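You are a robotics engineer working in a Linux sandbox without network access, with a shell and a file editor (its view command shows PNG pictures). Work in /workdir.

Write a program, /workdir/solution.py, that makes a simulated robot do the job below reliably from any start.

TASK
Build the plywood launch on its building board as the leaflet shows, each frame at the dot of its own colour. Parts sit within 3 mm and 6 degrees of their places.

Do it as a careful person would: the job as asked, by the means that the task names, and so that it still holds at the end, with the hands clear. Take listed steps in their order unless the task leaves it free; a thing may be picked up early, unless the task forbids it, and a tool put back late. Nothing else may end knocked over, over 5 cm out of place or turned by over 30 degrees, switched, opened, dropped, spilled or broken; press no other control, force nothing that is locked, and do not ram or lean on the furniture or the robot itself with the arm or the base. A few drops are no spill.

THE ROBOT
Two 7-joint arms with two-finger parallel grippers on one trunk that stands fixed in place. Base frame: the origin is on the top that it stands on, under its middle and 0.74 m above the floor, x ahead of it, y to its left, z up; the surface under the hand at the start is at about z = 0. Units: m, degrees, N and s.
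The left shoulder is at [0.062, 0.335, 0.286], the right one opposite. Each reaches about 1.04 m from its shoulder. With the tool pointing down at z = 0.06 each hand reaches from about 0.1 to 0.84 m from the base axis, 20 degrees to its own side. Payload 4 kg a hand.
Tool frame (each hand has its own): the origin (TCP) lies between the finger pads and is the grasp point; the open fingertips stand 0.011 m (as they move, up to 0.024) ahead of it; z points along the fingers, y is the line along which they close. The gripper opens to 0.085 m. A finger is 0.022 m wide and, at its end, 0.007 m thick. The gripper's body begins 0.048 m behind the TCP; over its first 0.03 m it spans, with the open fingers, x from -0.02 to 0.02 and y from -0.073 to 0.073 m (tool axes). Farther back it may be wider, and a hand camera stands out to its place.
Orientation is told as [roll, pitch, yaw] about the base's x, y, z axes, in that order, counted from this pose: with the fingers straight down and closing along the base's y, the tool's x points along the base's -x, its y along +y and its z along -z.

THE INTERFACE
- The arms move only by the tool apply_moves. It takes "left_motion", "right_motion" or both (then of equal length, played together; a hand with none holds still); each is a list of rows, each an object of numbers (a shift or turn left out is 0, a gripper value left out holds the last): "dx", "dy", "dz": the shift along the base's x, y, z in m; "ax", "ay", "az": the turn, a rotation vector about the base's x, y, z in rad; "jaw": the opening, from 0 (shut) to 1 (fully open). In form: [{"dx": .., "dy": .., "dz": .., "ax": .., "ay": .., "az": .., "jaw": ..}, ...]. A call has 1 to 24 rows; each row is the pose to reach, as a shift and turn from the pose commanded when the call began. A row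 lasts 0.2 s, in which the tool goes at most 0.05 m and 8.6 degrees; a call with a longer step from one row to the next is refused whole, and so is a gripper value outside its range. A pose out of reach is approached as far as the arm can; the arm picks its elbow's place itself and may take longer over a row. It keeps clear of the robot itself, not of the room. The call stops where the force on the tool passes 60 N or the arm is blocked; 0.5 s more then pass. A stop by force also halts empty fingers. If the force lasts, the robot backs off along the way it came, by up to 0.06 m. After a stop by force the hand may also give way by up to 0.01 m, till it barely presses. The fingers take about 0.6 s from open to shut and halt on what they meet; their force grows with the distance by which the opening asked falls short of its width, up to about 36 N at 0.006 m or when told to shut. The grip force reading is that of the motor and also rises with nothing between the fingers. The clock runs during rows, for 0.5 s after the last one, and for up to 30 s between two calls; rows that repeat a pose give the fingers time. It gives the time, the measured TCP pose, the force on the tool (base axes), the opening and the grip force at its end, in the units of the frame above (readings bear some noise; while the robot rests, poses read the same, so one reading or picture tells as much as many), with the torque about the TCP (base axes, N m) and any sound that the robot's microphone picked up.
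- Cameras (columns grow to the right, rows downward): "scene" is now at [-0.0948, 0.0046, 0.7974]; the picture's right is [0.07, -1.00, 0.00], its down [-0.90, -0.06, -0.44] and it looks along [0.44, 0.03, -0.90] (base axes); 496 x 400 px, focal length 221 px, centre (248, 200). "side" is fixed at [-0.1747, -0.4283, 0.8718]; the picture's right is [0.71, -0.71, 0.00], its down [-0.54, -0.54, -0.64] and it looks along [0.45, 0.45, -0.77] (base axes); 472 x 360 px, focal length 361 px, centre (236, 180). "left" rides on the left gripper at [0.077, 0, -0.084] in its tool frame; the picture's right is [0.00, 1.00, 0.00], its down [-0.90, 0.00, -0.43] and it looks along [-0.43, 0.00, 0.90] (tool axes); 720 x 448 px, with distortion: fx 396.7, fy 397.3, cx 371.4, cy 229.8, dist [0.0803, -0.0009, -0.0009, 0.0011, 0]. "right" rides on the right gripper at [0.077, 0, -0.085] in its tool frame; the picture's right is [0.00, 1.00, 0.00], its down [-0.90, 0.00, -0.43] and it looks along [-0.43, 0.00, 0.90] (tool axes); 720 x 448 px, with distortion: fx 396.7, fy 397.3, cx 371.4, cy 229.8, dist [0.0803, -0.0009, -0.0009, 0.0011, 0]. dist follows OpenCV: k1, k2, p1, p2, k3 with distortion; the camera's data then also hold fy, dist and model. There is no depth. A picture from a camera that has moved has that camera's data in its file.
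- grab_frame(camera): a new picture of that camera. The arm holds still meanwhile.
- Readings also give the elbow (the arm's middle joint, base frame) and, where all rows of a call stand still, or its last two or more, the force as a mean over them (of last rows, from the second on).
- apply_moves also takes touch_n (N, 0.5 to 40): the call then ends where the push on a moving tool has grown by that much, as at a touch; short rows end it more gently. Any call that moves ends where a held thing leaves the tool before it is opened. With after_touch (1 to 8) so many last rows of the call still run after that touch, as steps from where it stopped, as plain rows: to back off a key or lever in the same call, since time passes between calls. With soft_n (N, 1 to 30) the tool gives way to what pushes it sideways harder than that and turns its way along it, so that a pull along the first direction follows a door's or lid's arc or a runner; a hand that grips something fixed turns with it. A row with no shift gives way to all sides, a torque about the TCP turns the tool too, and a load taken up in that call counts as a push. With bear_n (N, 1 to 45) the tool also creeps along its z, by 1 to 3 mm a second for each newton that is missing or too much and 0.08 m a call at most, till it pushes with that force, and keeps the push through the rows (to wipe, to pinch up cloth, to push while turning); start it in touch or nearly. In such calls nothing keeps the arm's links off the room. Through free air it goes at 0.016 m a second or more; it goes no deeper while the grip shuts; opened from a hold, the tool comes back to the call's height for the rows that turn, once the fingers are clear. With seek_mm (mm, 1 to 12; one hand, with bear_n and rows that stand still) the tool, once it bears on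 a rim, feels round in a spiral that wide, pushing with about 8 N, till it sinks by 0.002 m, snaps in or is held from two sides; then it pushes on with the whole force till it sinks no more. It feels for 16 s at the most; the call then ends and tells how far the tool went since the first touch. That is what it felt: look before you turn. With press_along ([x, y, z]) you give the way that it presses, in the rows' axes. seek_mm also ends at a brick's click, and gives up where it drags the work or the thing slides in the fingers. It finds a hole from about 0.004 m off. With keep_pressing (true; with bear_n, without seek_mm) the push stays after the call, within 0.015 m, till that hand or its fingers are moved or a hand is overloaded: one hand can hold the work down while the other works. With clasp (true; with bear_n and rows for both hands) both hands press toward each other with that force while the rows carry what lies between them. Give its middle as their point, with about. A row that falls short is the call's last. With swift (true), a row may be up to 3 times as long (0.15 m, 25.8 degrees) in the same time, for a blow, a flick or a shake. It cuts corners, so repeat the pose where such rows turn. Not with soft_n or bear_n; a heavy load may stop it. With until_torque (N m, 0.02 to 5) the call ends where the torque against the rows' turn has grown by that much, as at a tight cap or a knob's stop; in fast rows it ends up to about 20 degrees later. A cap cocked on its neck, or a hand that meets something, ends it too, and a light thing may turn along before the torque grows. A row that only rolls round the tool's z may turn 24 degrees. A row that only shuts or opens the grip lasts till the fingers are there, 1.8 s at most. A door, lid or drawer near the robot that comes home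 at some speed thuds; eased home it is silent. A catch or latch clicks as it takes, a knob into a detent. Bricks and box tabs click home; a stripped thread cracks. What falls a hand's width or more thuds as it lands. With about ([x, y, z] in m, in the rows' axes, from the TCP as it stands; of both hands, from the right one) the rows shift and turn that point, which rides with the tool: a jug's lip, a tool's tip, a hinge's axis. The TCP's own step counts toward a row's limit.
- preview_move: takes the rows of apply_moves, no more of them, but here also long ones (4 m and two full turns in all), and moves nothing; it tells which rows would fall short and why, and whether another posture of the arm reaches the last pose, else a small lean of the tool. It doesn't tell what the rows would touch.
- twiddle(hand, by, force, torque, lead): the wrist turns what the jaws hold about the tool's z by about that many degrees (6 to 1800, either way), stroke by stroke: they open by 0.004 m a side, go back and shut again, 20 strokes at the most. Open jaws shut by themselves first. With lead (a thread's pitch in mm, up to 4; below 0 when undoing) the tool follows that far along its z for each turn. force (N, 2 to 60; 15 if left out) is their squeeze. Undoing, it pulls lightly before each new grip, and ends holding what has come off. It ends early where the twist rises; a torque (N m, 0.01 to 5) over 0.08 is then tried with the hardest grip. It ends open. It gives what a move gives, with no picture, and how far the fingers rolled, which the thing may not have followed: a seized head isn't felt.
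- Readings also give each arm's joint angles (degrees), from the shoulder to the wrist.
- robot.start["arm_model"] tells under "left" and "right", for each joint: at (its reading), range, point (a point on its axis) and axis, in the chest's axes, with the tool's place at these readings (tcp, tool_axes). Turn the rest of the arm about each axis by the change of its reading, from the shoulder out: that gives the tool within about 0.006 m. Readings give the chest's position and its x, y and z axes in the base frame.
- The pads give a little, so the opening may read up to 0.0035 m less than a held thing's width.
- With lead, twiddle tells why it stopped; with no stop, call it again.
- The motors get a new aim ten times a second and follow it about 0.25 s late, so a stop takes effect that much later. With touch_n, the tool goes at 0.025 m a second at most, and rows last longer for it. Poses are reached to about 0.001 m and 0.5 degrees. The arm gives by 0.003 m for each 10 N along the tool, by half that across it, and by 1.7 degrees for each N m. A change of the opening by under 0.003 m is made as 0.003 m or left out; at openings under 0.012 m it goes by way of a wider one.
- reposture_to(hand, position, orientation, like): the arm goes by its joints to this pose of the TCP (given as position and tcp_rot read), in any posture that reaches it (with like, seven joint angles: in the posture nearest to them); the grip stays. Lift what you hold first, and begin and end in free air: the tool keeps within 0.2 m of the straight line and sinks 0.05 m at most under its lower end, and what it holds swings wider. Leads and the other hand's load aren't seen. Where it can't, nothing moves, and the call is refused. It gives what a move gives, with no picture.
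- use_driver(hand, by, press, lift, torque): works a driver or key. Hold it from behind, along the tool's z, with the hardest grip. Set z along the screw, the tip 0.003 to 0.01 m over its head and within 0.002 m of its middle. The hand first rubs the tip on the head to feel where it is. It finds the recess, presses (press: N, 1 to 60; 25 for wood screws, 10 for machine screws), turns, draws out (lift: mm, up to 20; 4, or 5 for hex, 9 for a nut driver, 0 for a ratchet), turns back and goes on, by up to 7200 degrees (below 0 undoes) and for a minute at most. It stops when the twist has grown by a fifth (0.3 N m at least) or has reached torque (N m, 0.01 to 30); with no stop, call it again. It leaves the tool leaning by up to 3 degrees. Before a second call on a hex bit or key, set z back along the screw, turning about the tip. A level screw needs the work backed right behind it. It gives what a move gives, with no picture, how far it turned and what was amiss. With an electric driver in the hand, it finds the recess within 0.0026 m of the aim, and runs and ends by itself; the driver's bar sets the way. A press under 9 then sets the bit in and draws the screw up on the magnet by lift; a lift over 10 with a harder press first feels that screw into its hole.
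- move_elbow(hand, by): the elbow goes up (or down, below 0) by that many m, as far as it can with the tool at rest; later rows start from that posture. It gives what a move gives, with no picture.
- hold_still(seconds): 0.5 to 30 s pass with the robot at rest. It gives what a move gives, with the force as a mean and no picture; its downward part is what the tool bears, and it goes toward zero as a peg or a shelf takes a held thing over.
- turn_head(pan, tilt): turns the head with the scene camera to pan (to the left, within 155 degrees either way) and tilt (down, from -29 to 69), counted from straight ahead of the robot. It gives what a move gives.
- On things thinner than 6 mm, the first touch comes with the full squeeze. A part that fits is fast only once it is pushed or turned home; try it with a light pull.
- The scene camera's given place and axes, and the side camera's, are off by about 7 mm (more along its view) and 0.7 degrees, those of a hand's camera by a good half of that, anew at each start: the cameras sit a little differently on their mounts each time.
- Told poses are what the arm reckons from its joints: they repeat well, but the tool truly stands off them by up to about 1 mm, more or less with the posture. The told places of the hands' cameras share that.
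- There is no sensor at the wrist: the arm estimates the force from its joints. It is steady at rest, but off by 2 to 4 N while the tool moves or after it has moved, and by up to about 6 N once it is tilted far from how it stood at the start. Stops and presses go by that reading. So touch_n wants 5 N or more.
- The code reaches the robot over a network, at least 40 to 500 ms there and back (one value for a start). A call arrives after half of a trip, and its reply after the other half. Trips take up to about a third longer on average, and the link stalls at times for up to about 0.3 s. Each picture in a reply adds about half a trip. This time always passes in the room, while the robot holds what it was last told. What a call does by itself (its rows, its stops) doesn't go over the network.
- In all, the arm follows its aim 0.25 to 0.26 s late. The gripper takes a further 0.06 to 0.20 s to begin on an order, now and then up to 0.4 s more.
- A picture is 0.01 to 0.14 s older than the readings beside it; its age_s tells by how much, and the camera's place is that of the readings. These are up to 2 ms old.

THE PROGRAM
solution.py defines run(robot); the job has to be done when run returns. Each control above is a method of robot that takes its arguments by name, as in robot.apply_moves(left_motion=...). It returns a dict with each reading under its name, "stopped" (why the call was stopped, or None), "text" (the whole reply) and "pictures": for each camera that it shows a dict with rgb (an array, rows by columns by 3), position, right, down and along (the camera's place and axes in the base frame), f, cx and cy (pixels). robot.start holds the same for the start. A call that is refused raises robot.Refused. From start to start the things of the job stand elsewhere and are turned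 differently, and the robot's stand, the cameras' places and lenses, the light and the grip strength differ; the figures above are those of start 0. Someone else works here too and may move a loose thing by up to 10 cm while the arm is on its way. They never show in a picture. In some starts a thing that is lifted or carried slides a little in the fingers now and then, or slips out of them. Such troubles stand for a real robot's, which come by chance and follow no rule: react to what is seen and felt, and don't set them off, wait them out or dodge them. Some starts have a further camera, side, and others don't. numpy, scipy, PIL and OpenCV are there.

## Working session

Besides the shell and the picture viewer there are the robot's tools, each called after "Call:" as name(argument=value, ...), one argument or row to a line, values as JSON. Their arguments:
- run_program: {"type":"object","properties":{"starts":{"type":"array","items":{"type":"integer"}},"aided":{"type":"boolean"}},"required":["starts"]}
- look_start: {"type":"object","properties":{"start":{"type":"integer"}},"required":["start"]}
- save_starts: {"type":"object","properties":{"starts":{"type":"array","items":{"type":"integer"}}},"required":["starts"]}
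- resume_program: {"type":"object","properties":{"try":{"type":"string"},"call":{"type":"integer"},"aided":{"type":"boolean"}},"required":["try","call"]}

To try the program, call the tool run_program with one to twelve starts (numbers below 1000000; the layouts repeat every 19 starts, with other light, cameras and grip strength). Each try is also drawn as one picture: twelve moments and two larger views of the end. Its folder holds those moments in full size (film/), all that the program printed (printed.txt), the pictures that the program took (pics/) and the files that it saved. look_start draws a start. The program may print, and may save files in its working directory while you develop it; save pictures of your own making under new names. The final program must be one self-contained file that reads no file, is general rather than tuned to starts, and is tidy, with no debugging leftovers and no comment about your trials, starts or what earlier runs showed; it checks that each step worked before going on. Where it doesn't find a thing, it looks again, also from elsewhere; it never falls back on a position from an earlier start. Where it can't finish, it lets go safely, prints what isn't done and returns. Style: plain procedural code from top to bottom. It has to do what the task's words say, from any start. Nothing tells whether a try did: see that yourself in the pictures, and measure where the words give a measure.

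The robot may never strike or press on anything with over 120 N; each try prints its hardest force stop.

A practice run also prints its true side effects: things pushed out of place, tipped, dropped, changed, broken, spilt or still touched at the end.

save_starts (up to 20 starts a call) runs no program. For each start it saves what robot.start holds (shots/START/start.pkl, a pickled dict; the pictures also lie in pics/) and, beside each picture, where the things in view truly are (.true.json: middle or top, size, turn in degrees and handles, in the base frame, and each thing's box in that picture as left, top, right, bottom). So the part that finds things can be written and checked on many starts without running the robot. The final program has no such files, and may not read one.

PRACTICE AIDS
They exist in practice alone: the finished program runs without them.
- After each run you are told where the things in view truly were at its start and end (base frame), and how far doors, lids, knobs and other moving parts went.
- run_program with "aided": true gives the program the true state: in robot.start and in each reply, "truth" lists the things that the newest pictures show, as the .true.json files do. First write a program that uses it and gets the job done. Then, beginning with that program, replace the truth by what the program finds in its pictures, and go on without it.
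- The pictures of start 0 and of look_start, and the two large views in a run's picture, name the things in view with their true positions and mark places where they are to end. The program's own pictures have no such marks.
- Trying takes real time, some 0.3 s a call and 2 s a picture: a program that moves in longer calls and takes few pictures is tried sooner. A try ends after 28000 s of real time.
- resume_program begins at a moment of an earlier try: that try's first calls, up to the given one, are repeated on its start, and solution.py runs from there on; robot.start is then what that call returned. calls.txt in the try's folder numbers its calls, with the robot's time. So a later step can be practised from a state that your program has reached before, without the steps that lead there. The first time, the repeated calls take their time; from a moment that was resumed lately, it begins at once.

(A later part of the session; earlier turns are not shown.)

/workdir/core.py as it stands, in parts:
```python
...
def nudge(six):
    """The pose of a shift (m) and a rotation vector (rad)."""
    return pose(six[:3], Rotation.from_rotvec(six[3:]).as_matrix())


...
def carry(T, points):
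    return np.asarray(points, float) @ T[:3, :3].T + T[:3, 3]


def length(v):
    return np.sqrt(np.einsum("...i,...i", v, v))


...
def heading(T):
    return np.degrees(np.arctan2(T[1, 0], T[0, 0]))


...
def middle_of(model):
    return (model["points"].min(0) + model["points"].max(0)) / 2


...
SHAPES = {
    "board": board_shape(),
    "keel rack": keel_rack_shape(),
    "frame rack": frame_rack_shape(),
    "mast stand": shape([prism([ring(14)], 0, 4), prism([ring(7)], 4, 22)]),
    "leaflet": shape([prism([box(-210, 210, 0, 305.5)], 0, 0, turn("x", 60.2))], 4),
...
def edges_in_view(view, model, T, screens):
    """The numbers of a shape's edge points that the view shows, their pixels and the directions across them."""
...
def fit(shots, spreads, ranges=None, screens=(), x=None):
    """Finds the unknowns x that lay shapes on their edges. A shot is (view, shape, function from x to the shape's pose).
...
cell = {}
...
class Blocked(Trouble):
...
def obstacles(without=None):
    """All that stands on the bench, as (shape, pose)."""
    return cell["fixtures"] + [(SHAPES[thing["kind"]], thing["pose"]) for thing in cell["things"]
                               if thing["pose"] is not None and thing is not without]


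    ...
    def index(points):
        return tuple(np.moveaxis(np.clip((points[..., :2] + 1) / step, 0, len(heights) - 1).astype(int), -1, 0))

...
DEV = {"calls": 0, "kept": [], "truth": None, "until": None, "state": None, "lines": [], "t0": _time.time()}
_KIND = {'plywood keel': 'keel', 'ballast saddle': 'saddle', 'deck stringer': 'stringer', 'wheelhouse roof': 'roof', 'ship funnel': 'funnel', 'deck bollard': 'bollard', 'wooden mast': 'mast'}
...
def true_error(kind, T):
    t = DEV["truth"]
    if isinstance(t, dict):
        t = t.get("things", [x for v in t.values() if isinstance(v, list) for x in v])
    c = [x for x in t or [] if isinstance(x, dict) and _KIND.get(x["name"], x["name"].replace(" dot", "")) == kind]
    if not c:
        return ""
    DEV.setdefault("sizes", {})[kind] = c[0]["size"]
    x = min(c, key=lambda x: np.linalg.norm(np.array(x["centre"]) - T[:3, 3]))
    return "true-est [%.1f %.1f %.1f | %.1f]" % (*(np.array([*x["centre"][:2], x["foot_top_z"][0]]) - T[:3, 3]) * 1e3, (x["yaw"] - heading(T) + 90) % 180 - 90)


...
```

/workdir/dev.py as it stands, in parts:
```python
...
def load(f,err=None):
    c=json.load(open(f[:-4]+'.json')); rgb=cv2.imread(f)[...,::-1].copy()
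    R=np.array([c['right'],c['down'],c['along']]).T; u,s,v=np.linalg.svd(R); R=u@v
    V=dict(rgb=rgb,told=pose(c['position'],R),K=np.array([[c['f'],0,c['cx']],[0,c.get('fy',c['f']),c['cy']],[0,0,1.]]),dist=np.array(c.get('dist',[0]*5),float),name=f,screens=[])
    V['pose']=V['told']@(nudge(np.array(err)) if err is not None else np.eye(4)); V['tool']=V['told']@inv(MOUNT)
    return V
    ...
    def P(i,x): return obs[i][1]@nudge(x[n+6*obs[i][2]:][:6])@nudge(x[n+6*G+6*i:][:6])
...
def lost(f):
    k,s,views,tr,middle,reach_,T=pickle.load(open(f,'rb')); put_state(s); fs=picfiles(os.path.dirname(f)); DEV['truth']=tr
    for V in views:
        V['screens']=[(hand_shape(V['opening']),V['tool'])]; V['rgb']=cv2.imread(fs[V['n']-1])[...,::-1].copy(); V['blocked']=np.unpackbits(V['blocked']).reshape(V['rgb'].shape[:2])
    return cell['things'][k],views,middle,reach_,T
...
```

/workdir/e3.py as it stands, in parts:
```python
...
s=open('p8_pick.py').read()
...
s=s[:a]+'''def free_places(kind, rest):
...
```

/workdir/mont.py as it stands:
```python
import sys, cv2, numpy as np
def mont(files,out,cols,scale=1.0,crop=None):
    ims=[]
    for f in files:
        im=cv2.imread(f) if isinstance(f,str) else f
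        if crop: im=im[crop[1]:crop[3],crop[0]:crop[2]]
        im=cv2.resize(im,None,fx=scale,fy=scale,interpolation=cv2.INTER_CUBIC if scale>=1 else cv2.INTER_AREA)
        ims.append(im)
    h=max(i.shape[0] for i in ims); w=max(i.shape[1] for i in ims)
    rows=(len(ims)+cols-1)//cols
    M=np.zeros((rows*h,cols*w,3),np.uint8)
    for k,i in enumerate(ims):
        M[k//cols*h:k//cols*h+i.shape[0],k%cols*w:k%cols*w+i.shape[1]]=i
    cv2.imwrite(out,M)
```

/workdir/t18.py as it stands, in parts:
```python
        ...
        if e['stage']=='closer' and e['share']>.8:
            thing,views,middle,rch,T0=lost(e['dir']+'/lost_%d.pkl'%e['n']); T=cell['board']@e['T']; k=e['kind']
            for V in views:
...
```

```bash
cd /workdir && cat /tmp/bash_jobs.1000/74a205d8060e/stdout; cat /tmp/e0.txt /tmp/e1.txt | grep "saddle\|bollard\|mast\|roof\|wheelh" | grep "^ok"; python3 sm.py 021_start82 | cut -c1-900; cat kin4.py | head -70
```

```text
111
BAD 76:23 saddle 40s share 0.66 (0.58) sup 0.35 off 2.3 2.7
BAD 76:31 stringer 15s share 0.95 (0.95) sup 2.49 off 2.8 4.8
BAD 76:47 wheelhouse 28s share 0.89 (0.89) sup 0.68 off 1.9 2.7
BAD 81:37 aft deck 45s share 0.81 (0.85) sup 0.89 off 8.8 25.2
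BAD 82:1 keel 28s share 0.91 (0.91) sup 1.61 off 1.7 4.4
BAD 76:29 stringer 14s share 0.94 (0.94) sup 2.50 off 3.9 6.1
BAD 76:33 stringer 18s share 0.95 (0.95) sup 2.51 off 2.3 4.3
BAD 78:29 saddle 18s share 0.61 (0.60) sup 1.73 off 2.6 3.9
BAD 79:42 stringer 11s share 0.98 (0.98) sup 2.59 off 19.1 32.2
BAD 79:48 stringer 12s share 0.98 (0.98) sup 2.59 off 17.4 29.9
BAD 81:33 aft deck 23s share 0.84 (0.89) sup 1.48 off 8.9 25.5
ok  78:27 saddle 15s share 0.69 (0.69) sup 1.84 off 1.4 2.3
ok  78:49 wheelhouse 29s share 0.87 (0.88) sup 0.57 off 1.3 1.6
ok  78:53 bollard 13s share 0.62 (0.61) sup 1.62 off 0.8 1.1
ok  78:57 bollard 14s share 0.58 (0.59) sup 1.75 off 0.6 0.8
ok  79:40 saddle 12s share 0.66 (0.68) sup 1.65 off 0.9 1.5
ok  81:21 saddle 17s share 0.83 (0.83) sup 1.30 off 0.7 0.8
ok  81:61 wheelhouse 22s share 0.90 (0.81) sup 1.28 off 0.8 1.0
ok  81:67 bollard 14s share 0.64 (0.64) sup 1.88 off 0.5 0.7
ok  81:71 bollard 13s share 0.83 (0.84) sup 1.25 off 0.7 1.2
ok  81:77 bollard 12s share 0.81 (0.83) sup 1.23 off 0.7 1.0
ok  81:81 bollard 15s share 0.86 (0.83) sup 1.22 off 0.8 1.1
ok  81:88 bollard 16s share 0.82 (0.83) sup 1.17 off 0.7 1.0
ok  81:92 bollard 13s share 0.87 (0.86) sup 1.18 off 0.7 1.4
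ok  81:96 bollard 22s share 0.84 (0.84) sup 1.57 off 0.5 0.9
ok  76:25 saddle 17s share 0.82 (0.82) sup 1.87 off 1.0 1.1
ok  76:49 roof 14s share 0.76 (0.76) sup 1.75 off 0.8 1.1
ok  78:51 roof 11s share 0.81 (0.80) sup 2.44 off 0.9 1.0
ok  78:55 bollard 12s share 0.66 (0.65) sup 1.87 off 0.7 1.1
ok  78:59 bollard 10s share 0.58 (0.58) sup 1.75 off 0.3 0.4
ok  79:38 saddle 17s share 0.73 (0.55) sup 1.31 off 0.3 0.5
ok  81:23 saddle 19s share 0.73 (0.73) sup 1.53 off 0.3 0.3
ok  81:63 roof 13s share 0.81 (0.81) sup 2.31 off 0.7 1.1
ok  81:69 bollard 10s share 0.63 (0.63) sup 1.87 off 0.7 0.9
ok  81:75 bollard 12s share 0.85 (0.86) sup 1.16 off 0.8 1.6
ok  81:79 bollard 16s share 0.87 (0.86) sup 1.19 off 0.7 1.5
ok  81:83 bollard 15s share 0.80 (0.80) sup 1.21 off 0.6 0.8
ok  81:90 bollard 16s share 0.80 (0.79) sup 1.05 off 0.5 0.8
ok  81:94 bollard 16s share 0.79 (0.80) sup 1.17 off 0.5 0.9
ok  81:102 mast 35s share 0.74 (0.69) sup 1.33 off 0.7 1.2
021_start82
   26 0 keel: g4/1 A g4/1 D [0.84 134,65,3,-84,0,0] P(-30,36) stuck [0.85 134,71,3,-84,0,0] P(19,-3) [0.89 138,70,3,-84,0,0] P(11,-2) [0.88 138,70,3,-84,0,0] P(11,-2) [0.89 139,69,4,-84,0,1] P(-11,-2) [0.88 136,69,4,-84,0,1] P(-11,-2) [0.87 134,69,4,-84,0,2] P(19,3)
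   last: 26 0 keel: P(19,3)
"""kin4.py seed [idx...]: dry runs on rest poses"""
from kin3 import *
import warnings; warnings.simplefilter('ignore')
L=pickle.load(open('cache/rest_%s.pkl'%sys.argv[1],'rb'))
for i in [int(a) for a in sys.argv[2:]] or range(len(L)):
    n,k,T,moved=L[i]; thing,_=stage(n,k,T,moved); t0=time.time(); LOG.clear(); out=[]; kind=thing['kind']
    DEV['rest']=rest
    for a in range(8):
        try:
            if not thing['home']: build(thing)
        except Trouble as e:
            out.append(str(e))
            if 'no hand' in str(e) or time.time()-t0>200: break
    steps=[(l.split('[')[0].replace(kind,'').strip()+' w'+l.split(' w ')[1][:4] if l.startswith('grip') else l.split('[')[0].strip()) for l in LOG if l.startswith(('grip','meet','aside','shove'))]
    open('/tmp/kin4_%s_%d.txt'%(sys.argv[1],i),'w').write('\n'.join(LOG+out))
    print('OK ' if thing['home'] else 'BAD',sys.argv[1],i,n,kind,np.round(T[2,:3],1),np.round(carry(inv(cell['board'])@T,middle_of(SHAPES[kind]))*1e3),'cpu %.0f'%(time.time()-t0),steps,[o for o in out if 'another grip' not in o and 'pushed along' not in o],flush=True)
```

```bash
cd /workdir && export OMP_NUM_THREADS=1; N=3 P=20 python3 t11.py 81:37 81:38 81:33 81:34 81:36 79:42 2>&1 | cut -c1-170; python3 sm.py 021_start81 | grep "aft deck\|stringer" | cut -c1-900;  python3 sm.py 021_start79 | grep "stringer" | cut -c1-900
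```

```text
021_start81/lost_37.pkl aft deck 42.5s 0.81 ('[107.6 -27.4 77.2 | 9.0 -2.4 16.7]', 'true-est [-3.2 0.6 -11.2 | 0.3]')
    890 sup 0.89 share 0.81 n 4276 False [107.6 -27.4 77.2 | 9.0 -2.4 16.7]
    888 sup 0.89 share 0.81 n 4276 False [107.6 -27.4 77.2 | 9.0 -2.4 16.7]
    777 sup 0.91 share 0.85 n 3068 False [107.6 -28.0 81.2 | -171.0 -2.4 16.7]
021_start81/lost_38.pkl aft deck 16.1s 0.82 ('[107.5 -27.7 77.2 | 9.0 -2.2 16.5]', 'true-est [-2.8 0.5 -11.2 | 0.5]')
    1493 sup 1.62 share 0.82 n 2100 False [107.5 -27.7 77.2 | 9.0 -2.2 16.5]
    1487 sup 1.62 share 0.82 n 2100 False [107.5 -27.7 77.2 | 9.0 -2.2 16.5]
    1152 sup 1.58 share 0.85 n 1519 False [107.6 -28.3 81.3 | -171.2 -2.2 16.5]
021_start81/lost_33.pkl aft deck 20.1s 0.84 ('[92.5 1.6 80.0 | -2.9 -6.4 26.6]', 'true-est [-0.2 2.5 -10.0 | 0.4]')
    1776 sup 1.48 share 0.84 n 2800 False [92.5 1.6 80.0 | -2.9 -6.4 26.6]
    1772 sup 1.48 share 0.84 n 2800 False [92.5 1.6 80.0 | -2.9 -6.3 26.6]
    1771 sup 1.47 share 0.84 n 2800 False [92.5 1.6 80.0 | -2.8 -6.3 26.6]
021_start81/lost_34.pkl aft deck 22.7s 0.83 ('[92.7 1.6 79.8 | -3.3 -6.2 26.6]', 'true-est [-0.2 2.7 -9.8 | 0.4]')
    1808 sup 1.53 share 0.83 n 2800 False [92.7 1.6 79.8 | -3.3 -6.2 26.6]
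    1808 sup 1.53 share 0.83 n 2800 False [92.7 1.6 79.8 | -3.3 -6.2 26.6]
    1544 sup 1.51 share 0.86 n 2156 False [92.2 1.7 83.9 | 176.6 -6.1 26.6]
021_start81/lost_36.pkl aft deck 32.6s 0.83 ('[107.8 -27.4 77.1 | 9.0 -2.4 16.4]', 'true-est [-3.2 0.8 -11.1 | 0.6]')
    1908 sup 1.56 share 0.83 n 2800 False [107.8 -27.4 77.1 | 9.0 -2.4 16.4]
    1908 sup 1.56 share 0.83 n 2800 False [107.8 -27.4 77.1 | 9.0 -2.4 16.4]
    1571 sup 1.53 share 0.88 n 1977 False [107.9 -28.0 81.1 | -171.0 -2.4 16.3]
021_start79/lost_42.pkl stringer 16.7s 0.98 ('[38.0 -133.7 5.5 | -100.7 -0.3 -7.1]', 'true-est [7.8 -1.5 -5.5 | 0.1]')
    4623 sup 2.59 share 0.98 n 1477 False [38.0 -133.7 5.5 | -100.7 -0.3 -7.1]
    4605 sup 2.59 share 0.98 n 1477 False [38.0 -133.7 5.5 | -100.7 -0.3 -7.1]
    4492 sup 2.55 share 0.98 n 1477 False [38.0 -133.7 5.4 | 100.4 0.3 172.9]
   1050 9 stringer: g4/1 D [0.97 126,77,2,-90,0,-2] P(11,-2) !1100 right hand has no room to rise! !1100 right hand has no room to rise! !1100 right hand has no room to rise! !1100 right hand has no room to rise! !1100 right hand has no room to rise! !1100 right hand has no room to rise! SKIP
   1100 10 stringer: g4/5 SLIP@1116 [0.96 133,76,2,90,0,179] g10/33 f P(11,-2) [0.95 140,76,1,-90,0,-1] g10/33 H1 ok
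   1239 11 aft deck: g31.8/0 D [0.86 92,2,84,177,-6,27] g76.8/19 !1296 fingers missed aft deck! [0.36 117,-49,56,-92,8,-164] [0.85 108,-28,81,-171,-2,16] g76.8/13 SLIP@1369 [0.85 115,-98,7,8,0,2] g31.8/1 P(-31,-5) [0.81 91,-107,6,8,-1,8] g31.8/2 ok
   1421 9 stringer: g4/1 D [0.98 57,-92,2,-90,0,180] P(86,-15) [0.98 58,-92,2,90,0,0] P(-66,-12) [0.95 38,-134,2,-90,0,-7] g10/15 !1535 fingers met something on way to stringer! [0.97 20,-92,2,-90,0,178] g10/16 !1564 fingers met something on way to stringer! [0.96 20,-92,2,-90,0,178] g10/16 P(19,-3) [0.91 38,-134,2,-90,0,-7] g10/15 !1634 fingers met something on way to stringer! [0.95 38,-134,2,-90,0,-7] g10/15 !1667 fingers missed stringer! SKIP
   1667 10 stringer: g4/3 !1674 stringer isn't where it was! [0.97 22,-90,2,-90,0,170] g10/15 H1 !1737 left arm has no way that robot takes! A g4/1 gap12.1 gap4.6 gap4.7 gap5.2 !1830 stringer didn't go home! A g4/1 gap11.8 gap12.1 gap4.7 gap4.5 !1924 stringer didn't go home! A g4/1 gap12.7 gap5.0 gap4.2 gap4.8 !2021 stringer didn't go home! A g4/1 gap11.9 gap12.2 gap11.1 gap4.7 !2133 stringer didn't go home! A g4/1 gap12.1 gap11.9 gap12.7 gap15.8 !2230 stringer didn't go home! A [0.88 37,-135,2,-90,0,-12] g10/15 H1 !2291 fingers met something on way to stringer! SKIP
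```

View /workdir/view/a.png

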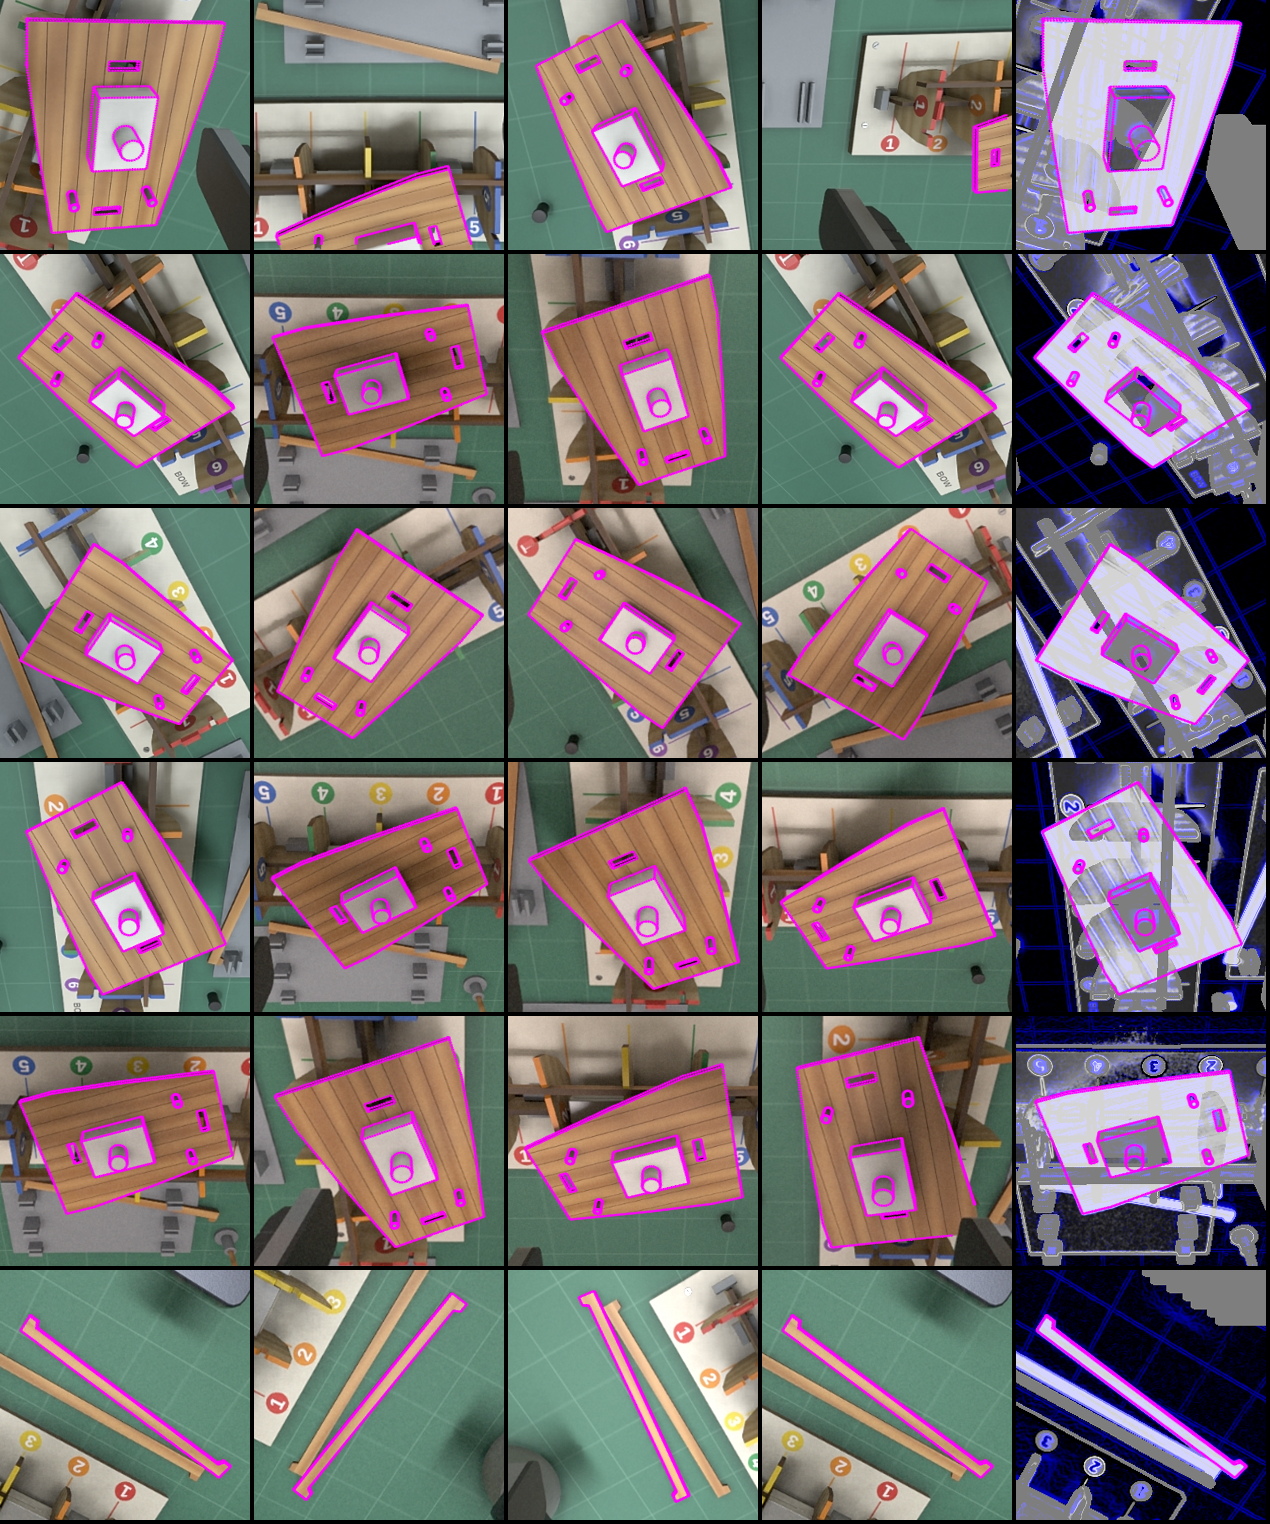

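```bash
cd /workdir && export OMP_NUM_THREADS=1; cat > t23.py <<'E'
from t18 import *
import core,sys
I=[e for e in index() if e['stage']=='closer' and e['share']>.6]; out=[]
for e in I[int(sys.argv[1])::4]:
    thing,views,middle,rch,T0=lost(e['dir']+'/lost_%d.pkl'%e['n']); thing['pose']=cell['board']@e['T']
    tr=DEV['truth']; tr=tr.get('things') if isinstance(tr,dict) else tr
    for k,near in enumerate(cell['things']):
        if near is thing or near['pose'] is None: continue
        m=SHAPES[near['kind']]; T=near['pose']; sc=obstacles(near)
        full=sum(len(edges_in_view({**V,'screens':[]},m,T,[])[0]) for V in views)
        if full<60: continue
        seen=sum(len(edges_in_view(V,m,T,sc)[0]) for V in views)
        if seen<40: continue
        x,share,count=fit([(V,m,lambda x:T@nudge(x)) for V in views],[.0015]*3+[.01,.01,.03],[.002,.002,0,0,0,0],sc)
        c=[t for t in tr or [] if core._KIND.get(t['name'],t['name'].replace(' dot',''))==near['kind']]; d=np.nan
        if c:
            mid=carry(T,middle_of(m)); t=min(c,key=lambda t:length(np.array(t['centre'])-mid)); P=carry(T,m['points'])
            d=max(length((np.array(t['centre'])-mid)[:2]),abs(t['foot_top_z'][1]-P[:,2].max()))*1e3
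        out.append((e['dir'][-2:],e['n'],near['kind'],near['home'],seen,seen/len(m['points'])/1.0,seen/full,share,d))
pickle.dump(out,open('cache/nb_%s.pkl'%sys.argv[1],'wb'))
E
(python3 t23.py 0 &) ; python3 t23.py 1; sleep 10; python3 - <<'E'
import pickle,numpy as np
o=sum([pickle.load(open('/workdir/cache/nb_%d.pkl'%k,'rb')) for k in (0,1)],[])
print(len(o))
for r in sorted(o,key=lambda r:(r[3],r[7])):
    if (r[7]<.5 or r[8]>6) and r[5]>.25: print(r[0],r[1],r[2],'home' if r[3] else 'loose','seen %d  %.2f  vis %.2f share %.2f d %.1f'%r[4:])
E
```

```text
685
76 50 bollard loose seen 213  0.35  vis 0.65 share 0.01 d nan
79 14 green frame loose seen 350  0.56  vis 0.57 share 0.08 d 11.6
76 42 bollard loose seen 256  0.42  vis 0.56 share 0.09 d nan
81 32 bollard loose seen 441  0.72  vis 1.00 share 0.10 d nan
63 14 stringer loose seen 1508  2.23  vis 0.77 share 0.11 d 15.1
76 44 bollard loose seen 362  0.59  vis 1.00 share 0.12 d nan
63 12 stringer loose seen 1724  2.55  vis 0.89 share 0.14 d 15.7
81 30 bollard loose seen 404  0.66  vis 1.00 share 0.14 d nan
60 6 funnel loose seen 565  0.32  vis 0.92 share 0.15 d 20.2
79 6 funnel loose seen 672  0.38  vis 0.87 share 0.18 d 9.2
79 4 yellow frame loose seen 1400  2.16  vis 0.84 share 0.22 d 4.4
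79 75 funnel loose seen 665  0.37  vis 1.00 share 0.26 d 9.2
79 53 stringer loose seen 1459  2.16  vis 0.99 share 0.26 d 40.5
79 77 funnel loose seen 666  0.37  vis 1.00 share 0.27 d 9.2
79 69 funnel loose seen 665  0.37  vis 1.00 share 0.27 d 9.2
79 67 funnel loose seen 665  0.37  vis 1.00 share 0.27 d 9.2
78 16 green frame loose seen 974  1.55  vis 0.82 share 0.28 d 5.6
76 16 stringer loose seen 1692  2.50  vis 0.94 share 0.30 d 12.4
79 22 stringer loose seen 935  1.38  vis 0.69 share 0.30 d 11.0
76 26 stringer loose seen 887  1.31  vis 0.90 share 0.31 d 12.4
81 40 bollard loose seen 206  0.33  vis 0.83 share 0.32 d nan
78 18 green frame loose seen 1322  2.10  vis 0.88 share 0.32 d 5.6
79 12 yellow frame loose seen 1345  2.07  vis 0.81 share 0.33 d 4.4
79 51 stringer loose seen 1459  2.16  vis 1.00 share 0.34 d 40.5
79 12 green frame loose seen 1362  2.17  vis 0.85 share 0.34 d 5.9
78 18 purple frame loose seen 942  2.14  vis 0.87 share 0.34 d 3.8
79 43 stringer loose seen 1437  2.13  vis 0.98 share 0.36 d 11.0
79 45 stringer loose seen 1437  2.13  vis 0.98 share 0.37 d 11.0
79 4 green frame loose seen 1209  1.92  vis 0.84 share 0.37 d 4.6
57 4 stringer loose seen 1725  2.55  vis 0.90 share 0.38 d 8.0
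78 16 purple frame loose seen 675  1.53  vis 0.87 share 0.38 d 3.8
57 2 stringer loose seen 1678  2.48  vis 0.87 share 0.40 d 8.0
76 28 stringer loose seen 426  0.63  vis 0.50 share 0.45 d 12.4
57 12 stringer loose seen 930  1.38  vis 0.89 share 0.48 d 8.0
79 20 stringer loose seen 969  1.43  vis 0.70 share 0.48 d 11.0
57 10 stringer loose seen 964  1.43  vis 0.89 share 0.55 d 8.0
81 82 aft deck home seen 695  0.37  vis 0.63 share 0.12 d 36.9
81 80 aft deck home seen 709  0.37  vis 0.75 share 0.12 d 36.8
81 103 orange frame home seen 471  0.82  vis 0.38 share 0.12 d 1.7
81 72 aft deck home seen 732  0.39  vis 0.77 share 0.12 d 23.0
81 103 yellow frame home seen 682  1.05  vis 0.50 share 0.14 d 1.4
81 103 aft deck home seen 1737  0.92  vis 0.59 share 0.16 d 37.5
81 103 red frame home seen 332  0.57  vis 0.28 share 0.17 d 1.9
81 74 aft deck home seen 815  0.43  vis 0.75 share 0.17 d 21.7
81 74 yellow frame home seen 262  0.40  vis 0.36 share 0.19 d 0.5
81 91 aft deck home seen 2364  1.25  vis 0.74 share 0.21 d 37.5
81 103 stringer home seen 770  1.14  vis 0.42 share 0.22 d 1.4
81 91 yellow frame home seen 1056  1.63  vis 0.65 share 0.23 d 0.5
81 103 saddle home seen 162  0.30  vis 0.18 share 0.24 d 1.2
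81 91 stringer home seen 961  1.42  vis 0.57 share 0.24 d 1.2
81 82 yellow frame home seen 279  0.43  vis 0.40 share 0.26 d 0.5
81 91 orange frame home seen 782  1.36  vis 0.56 share 0.29 d 0.8
81 91 saddle home seen 208  0.38  vis 0.27 share 0.33 d 0.7
79 22 yellow frame home seen 1341  2.07  vis 0.84 share 0.34 d 0.4
81 42 orange frame home seen 870  1.51  vis 0.79 share 0.35 d 0.8
81 72 yellow frame home seen 223  0.34  vis 0.31 share 0.35 d 0.5
79 20 yellow frame home seen 1374  2.12  vis 0.85 share 0.38 d 0.4
76 28 red frame home seen 996  1.71  vis 0.92 share 0.39 d 0.7
81 40 orange frame home seen 1029  1.78  vis 0.77 share 0.39 d 0.8
60 8 red frame home seen 1214  2.09  vis 0.85 share 0.39 d 1.7
76 8 red frame home seen 1330  2.29  vis 0.89 share 0.43 d 0.6
81 91 green frame home seen 284  0.45  vis 0.23 share 0.44 d 1.4
81 91 red frame home seen 867  1.49  vis 0.61 share 0.44 d 1.1
```

```bash
cd /workdir && export OMP_NUM_THREADS=1; ls runs/021_start79 | grep -v "^st_\|^lost_\|^state" ; python3 - <<'E'
from dev import *
import core
for d in sorted(glob.glob('runs/021_*')+glob.glob('runs/019_*')):
    last=None
    for n in range(1,200):
        f=d+'/lost_%d.pkl'%n
        if not os.path.exists(f): break
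        k,s,views,tr,*_=pickle.load(open(f,'rb')); tr=tr.get('things') if isinstance(tr,dict) else tr
        row={}
        for t in s['things']:
            if t['home'] and t['kind'].endswith('frame'):
                c=[x for x in tr or [] if x['name'].replace(' dot','')==t['kind']]
                if c: row[t['kind'][0]]=round((c[0]['yaw']-heading(s['board'])+90)%180-90,1)
        if row and max(map(abs,row.values()))>2.5 and row!=last: print(d[-2:],n,s['things'][k]['kind'],row)
        last=row
E
```

```text
calls.txt
film
film.png
kept.pkl
notes.txt
pics
printed.txt
solution.py
60 7 yellow frame {'r': np.float64(-7.0), 'o': np.float64(0.0)}
76 7 orange frame {'r': np.float64(4.9)}
76 11 yellow frame {'r': np.float64(3.9), 'o': np.float64(-0.1)}
76 13 green frame {'r': np.float64(3.9), 'o': np.float64(0.9), 'y': np.float64(-0.1)}
76 15 blue frame {'r': np.float64(2.9), 'o': np.float64(-0.1), 'y': np.float64(-0.1), 'g': np.float64(-0.1)}
76 17 purple frame {'r': np.float64(-1.1), 'o': np.float64(4.9), 'y': np.float64(-0.1), 'g': np.float64(-0.1), 'b': np.float64(-0.1)}
76 19 saddle {'r': np.float64(6.9), 'o': np.float64(-2.1), 'y': np.float64(-0.1), 'g': np.float64(-0.1), 'b': np.float64(-0.1), 'p': np.float64(-1.1)}
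76 27 stringer {'r': np.float64(5.9), 'o': np.float64(-2.1), 'y': np.float64(0.9), 'g': np.float64(-0.1), 'b': np.float64(-0.1), 'p': np.float64(-1.1)}
76 29 stringer {'r': np.float64(4.9), 'o': np.float64(-1.1), 'y': np.float64(0.9), 'g': np.float64(-0.1), 'b': np.float64(-0.1), 'p': np.float64(-1.1)}
76 37 aft deck {'r': np.float64(3.9), 'o': np.float64(-1.1), 'y': np.float64(0.9), 'g': np.float64(-0.1), 'b': np.float64(-0.1), 'p': np.float64(-1.1)}
76 47 wheelhouse {'r': np.float64(3.9), 'o': np.float64(-1.1), 'y': np.float64(0.9), 'g': np.float64(-0.1), 'b': np.float64(-0.1), 'p': np.float64(-0.1)}
79 17 green frame {'r': np.float64(0.0), 'o': np.float64(0.0), 'y': np.float64(8.0)}
79 19 blue frame {'r': np.float64(0.0), 'o': np.float64(1.0), 'y': np.float64(4.0), 'g': np.float64(1.0)}
79 23 purple frame {'r': np.float64(0.0), 'o': np.float64(3.0), 'y': np.float64(0.0), 'g': np.float64(1.0), 'b': np.float64(-1.0)}
79 42 stringer {'r': np.float64(0.0), 'o': np.float64(3.0), 'y': np.float64(0.0), 'g': np.float64(0.0), 'b': np.float64(-1.0)}
79 58 stringer {'r': np.float64(-1.0), 'o': np.float64(0.0), 'y': np.float64(0.0), 'g': np.float64(-2.0), 'b': np.float64(6.0)}
79 66 fore deck {'r': np.float64(-1.0), 'o': np.float64(0.0), 'y': np.float64(0.0), 'g': np.float64(-1.0), 'b': np.float64(7.0)}
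79 68 fore deck {'r': np.float64(-1.0), 'o': np.float64(0.0), 'y': np.float64(0.0), 'g': np.float64(0.0), 'b': np.float64(7.0)}
79 70 fore deck {'r': np.float64(-1.0), 'o': np.float64(0.0), 'y': np.float64(0.0), 'g': np.float64(1.0), 'b': np.float64(7.0)}
79 72 fore deck {'r': np.float64(-1.0), 'o': np.float64(0.0), 'y': np.float64(0.0), 'g': np.float64(0.0), 'b': np.float64(8.0)}
79 74 fore deck {'r': np.float64(-1.0), 'o': np.float64(0.0), 'y': np.float64(0.0), 'g': np.float64(1.0), 'b': np.float64(7.0)}
81 35 aft deck {'r': np.float64(-0.0), 'o': np.float64(8.0), 'y': np.float64(-0.0), 'g': np.float64(-1.0), 'b': np.float64(-0.0), 'p': np.float64(-0.0)}
81 39 aft deck {'r': np.float64(-0.0), 'o': np.float64(7.0), 'y': np.float64(-1.0), 'g': np.float64(-0.0), 'b': np.float64(-0.0), 'p': np.float64(-0.0)}
81 45 funnel {'r': np.float64(1.0), 'o': np.float64(7.0), 'y': np.float64(-1.0), 'g': np.float64(-0.0), 'b': np.float64(-0.0), 'p': np.float64(-0.0)}
```

```bash
cd /workdir; ls; wc -l p*.py; cat build_dev.sh; cat mk.py; cat mkfinal.py
```

```text
acc.py
ba.py
build_dev.sh
cache
core.py
dev.py
dg.py
dig.py
e1.py
e2.py
e3.py
ed.py
ex.py
kin.py
kin2.py
kin3.py
kin4.py
lib0.py
m_survey.py
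mk.py
mkfinal.py
mont.py
old
p0_dev.py
p1_camera.py
p2_shapes.py
p2b_parts.py
p3_fit.py
p4_arm.py
p5_see.py
p6_find.py
p6b_fallen.py
p7_survey.py
p8_pick.py
p9_place.py
pics
runs
shots
sm.py
solution.py
start0
t1.py
t10.py
t11.py
t12.py
t13.py
t14.py
t15.py
t16.py
t17.py
t18.py
t19.py
t2.py
t20.py
t21.py
t22.py
t23.py
t3.py
t4.py
t5.py
t6.py
t7.py
t8.py
t9.py
top.py
v1.py
view
x1.py
x2.py
   170 p0_dev.py
   117 p1_camera.py
   143 p2_shapes.py
   175 p2b_parts.py
    96 p3_fit.py
   438 p4_arm.py
    93 p5_see.py
   147 p6_find.py
   214 p6b_fallen.py
   188 p7_survey.py
   487 p8_pick.py
   193 p9_place.py
  2461 total
cat p1_camera.py p2_shapes.py p2b_parts.py p3_fit.py p4_arm.py p5_see.py p6_find.py p6b_fallen.py p7_survey.py p8_pick.py p9_place.py p0_dev.py > core.py
"""mk.py [until=K] [from=RUN:K]  -> solution.py (dev build); prints the call to resume from"""
import sys,os,base64,pickle,glob
os.system('sh build_dev.sh'); s=open('core.py').read()
o=dict(a.split('=') for a in sys.argv[1:])
if 'until' in o: s+='\nDEV["until"]=%s\n'%o['until']
if 'kinds' in o: s+='\nDEV["kinds"]=%r\n'%o['kinds'].split(',')
for k in ('drop','seed','tries','slide','again'):
    if k in o: s+='\nDEV[%r]=%s\n'%(k,o[k])
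if 'from' in o:
    r,k=o['from'].split(':'); d=glob.glob('runs/%s*'%r)[0]; b=open(f'{d}/state_{k}.pkl','rb').read()
    s+='\nDEV["state"]=%r\n'%base64.b64encode(b).decode(); print(d,'call',pickle.loads(b)[0])
if 'exp' in o: s+='\n'+open(o['exp']).read()
open('solution.py','w').write(s)
"""mkfinal.py -> solution.py without the development aids"""
import re,os
s=''.join(open(f).read() for f in 'p1_camera.py p2_shapes.py p2b_parts.py p3_fit.py p4_arm.py p5_see.py p6_find.py p6b_fallen.py p7_survey.py p8_pick.py p9_place.py'.split())
s=''.join(l for l in s.splitlines(True) if not l.rstrip().endswith('# DEV'))
assert 'DEV' not in s and not re.search(r'\bnote\(|\bkeep\(|\bbrief\(',s)
compile(s,'solution.py','exec'); open('solution.py','w').write(s); print(len(s.splitlines()),'lines')
```

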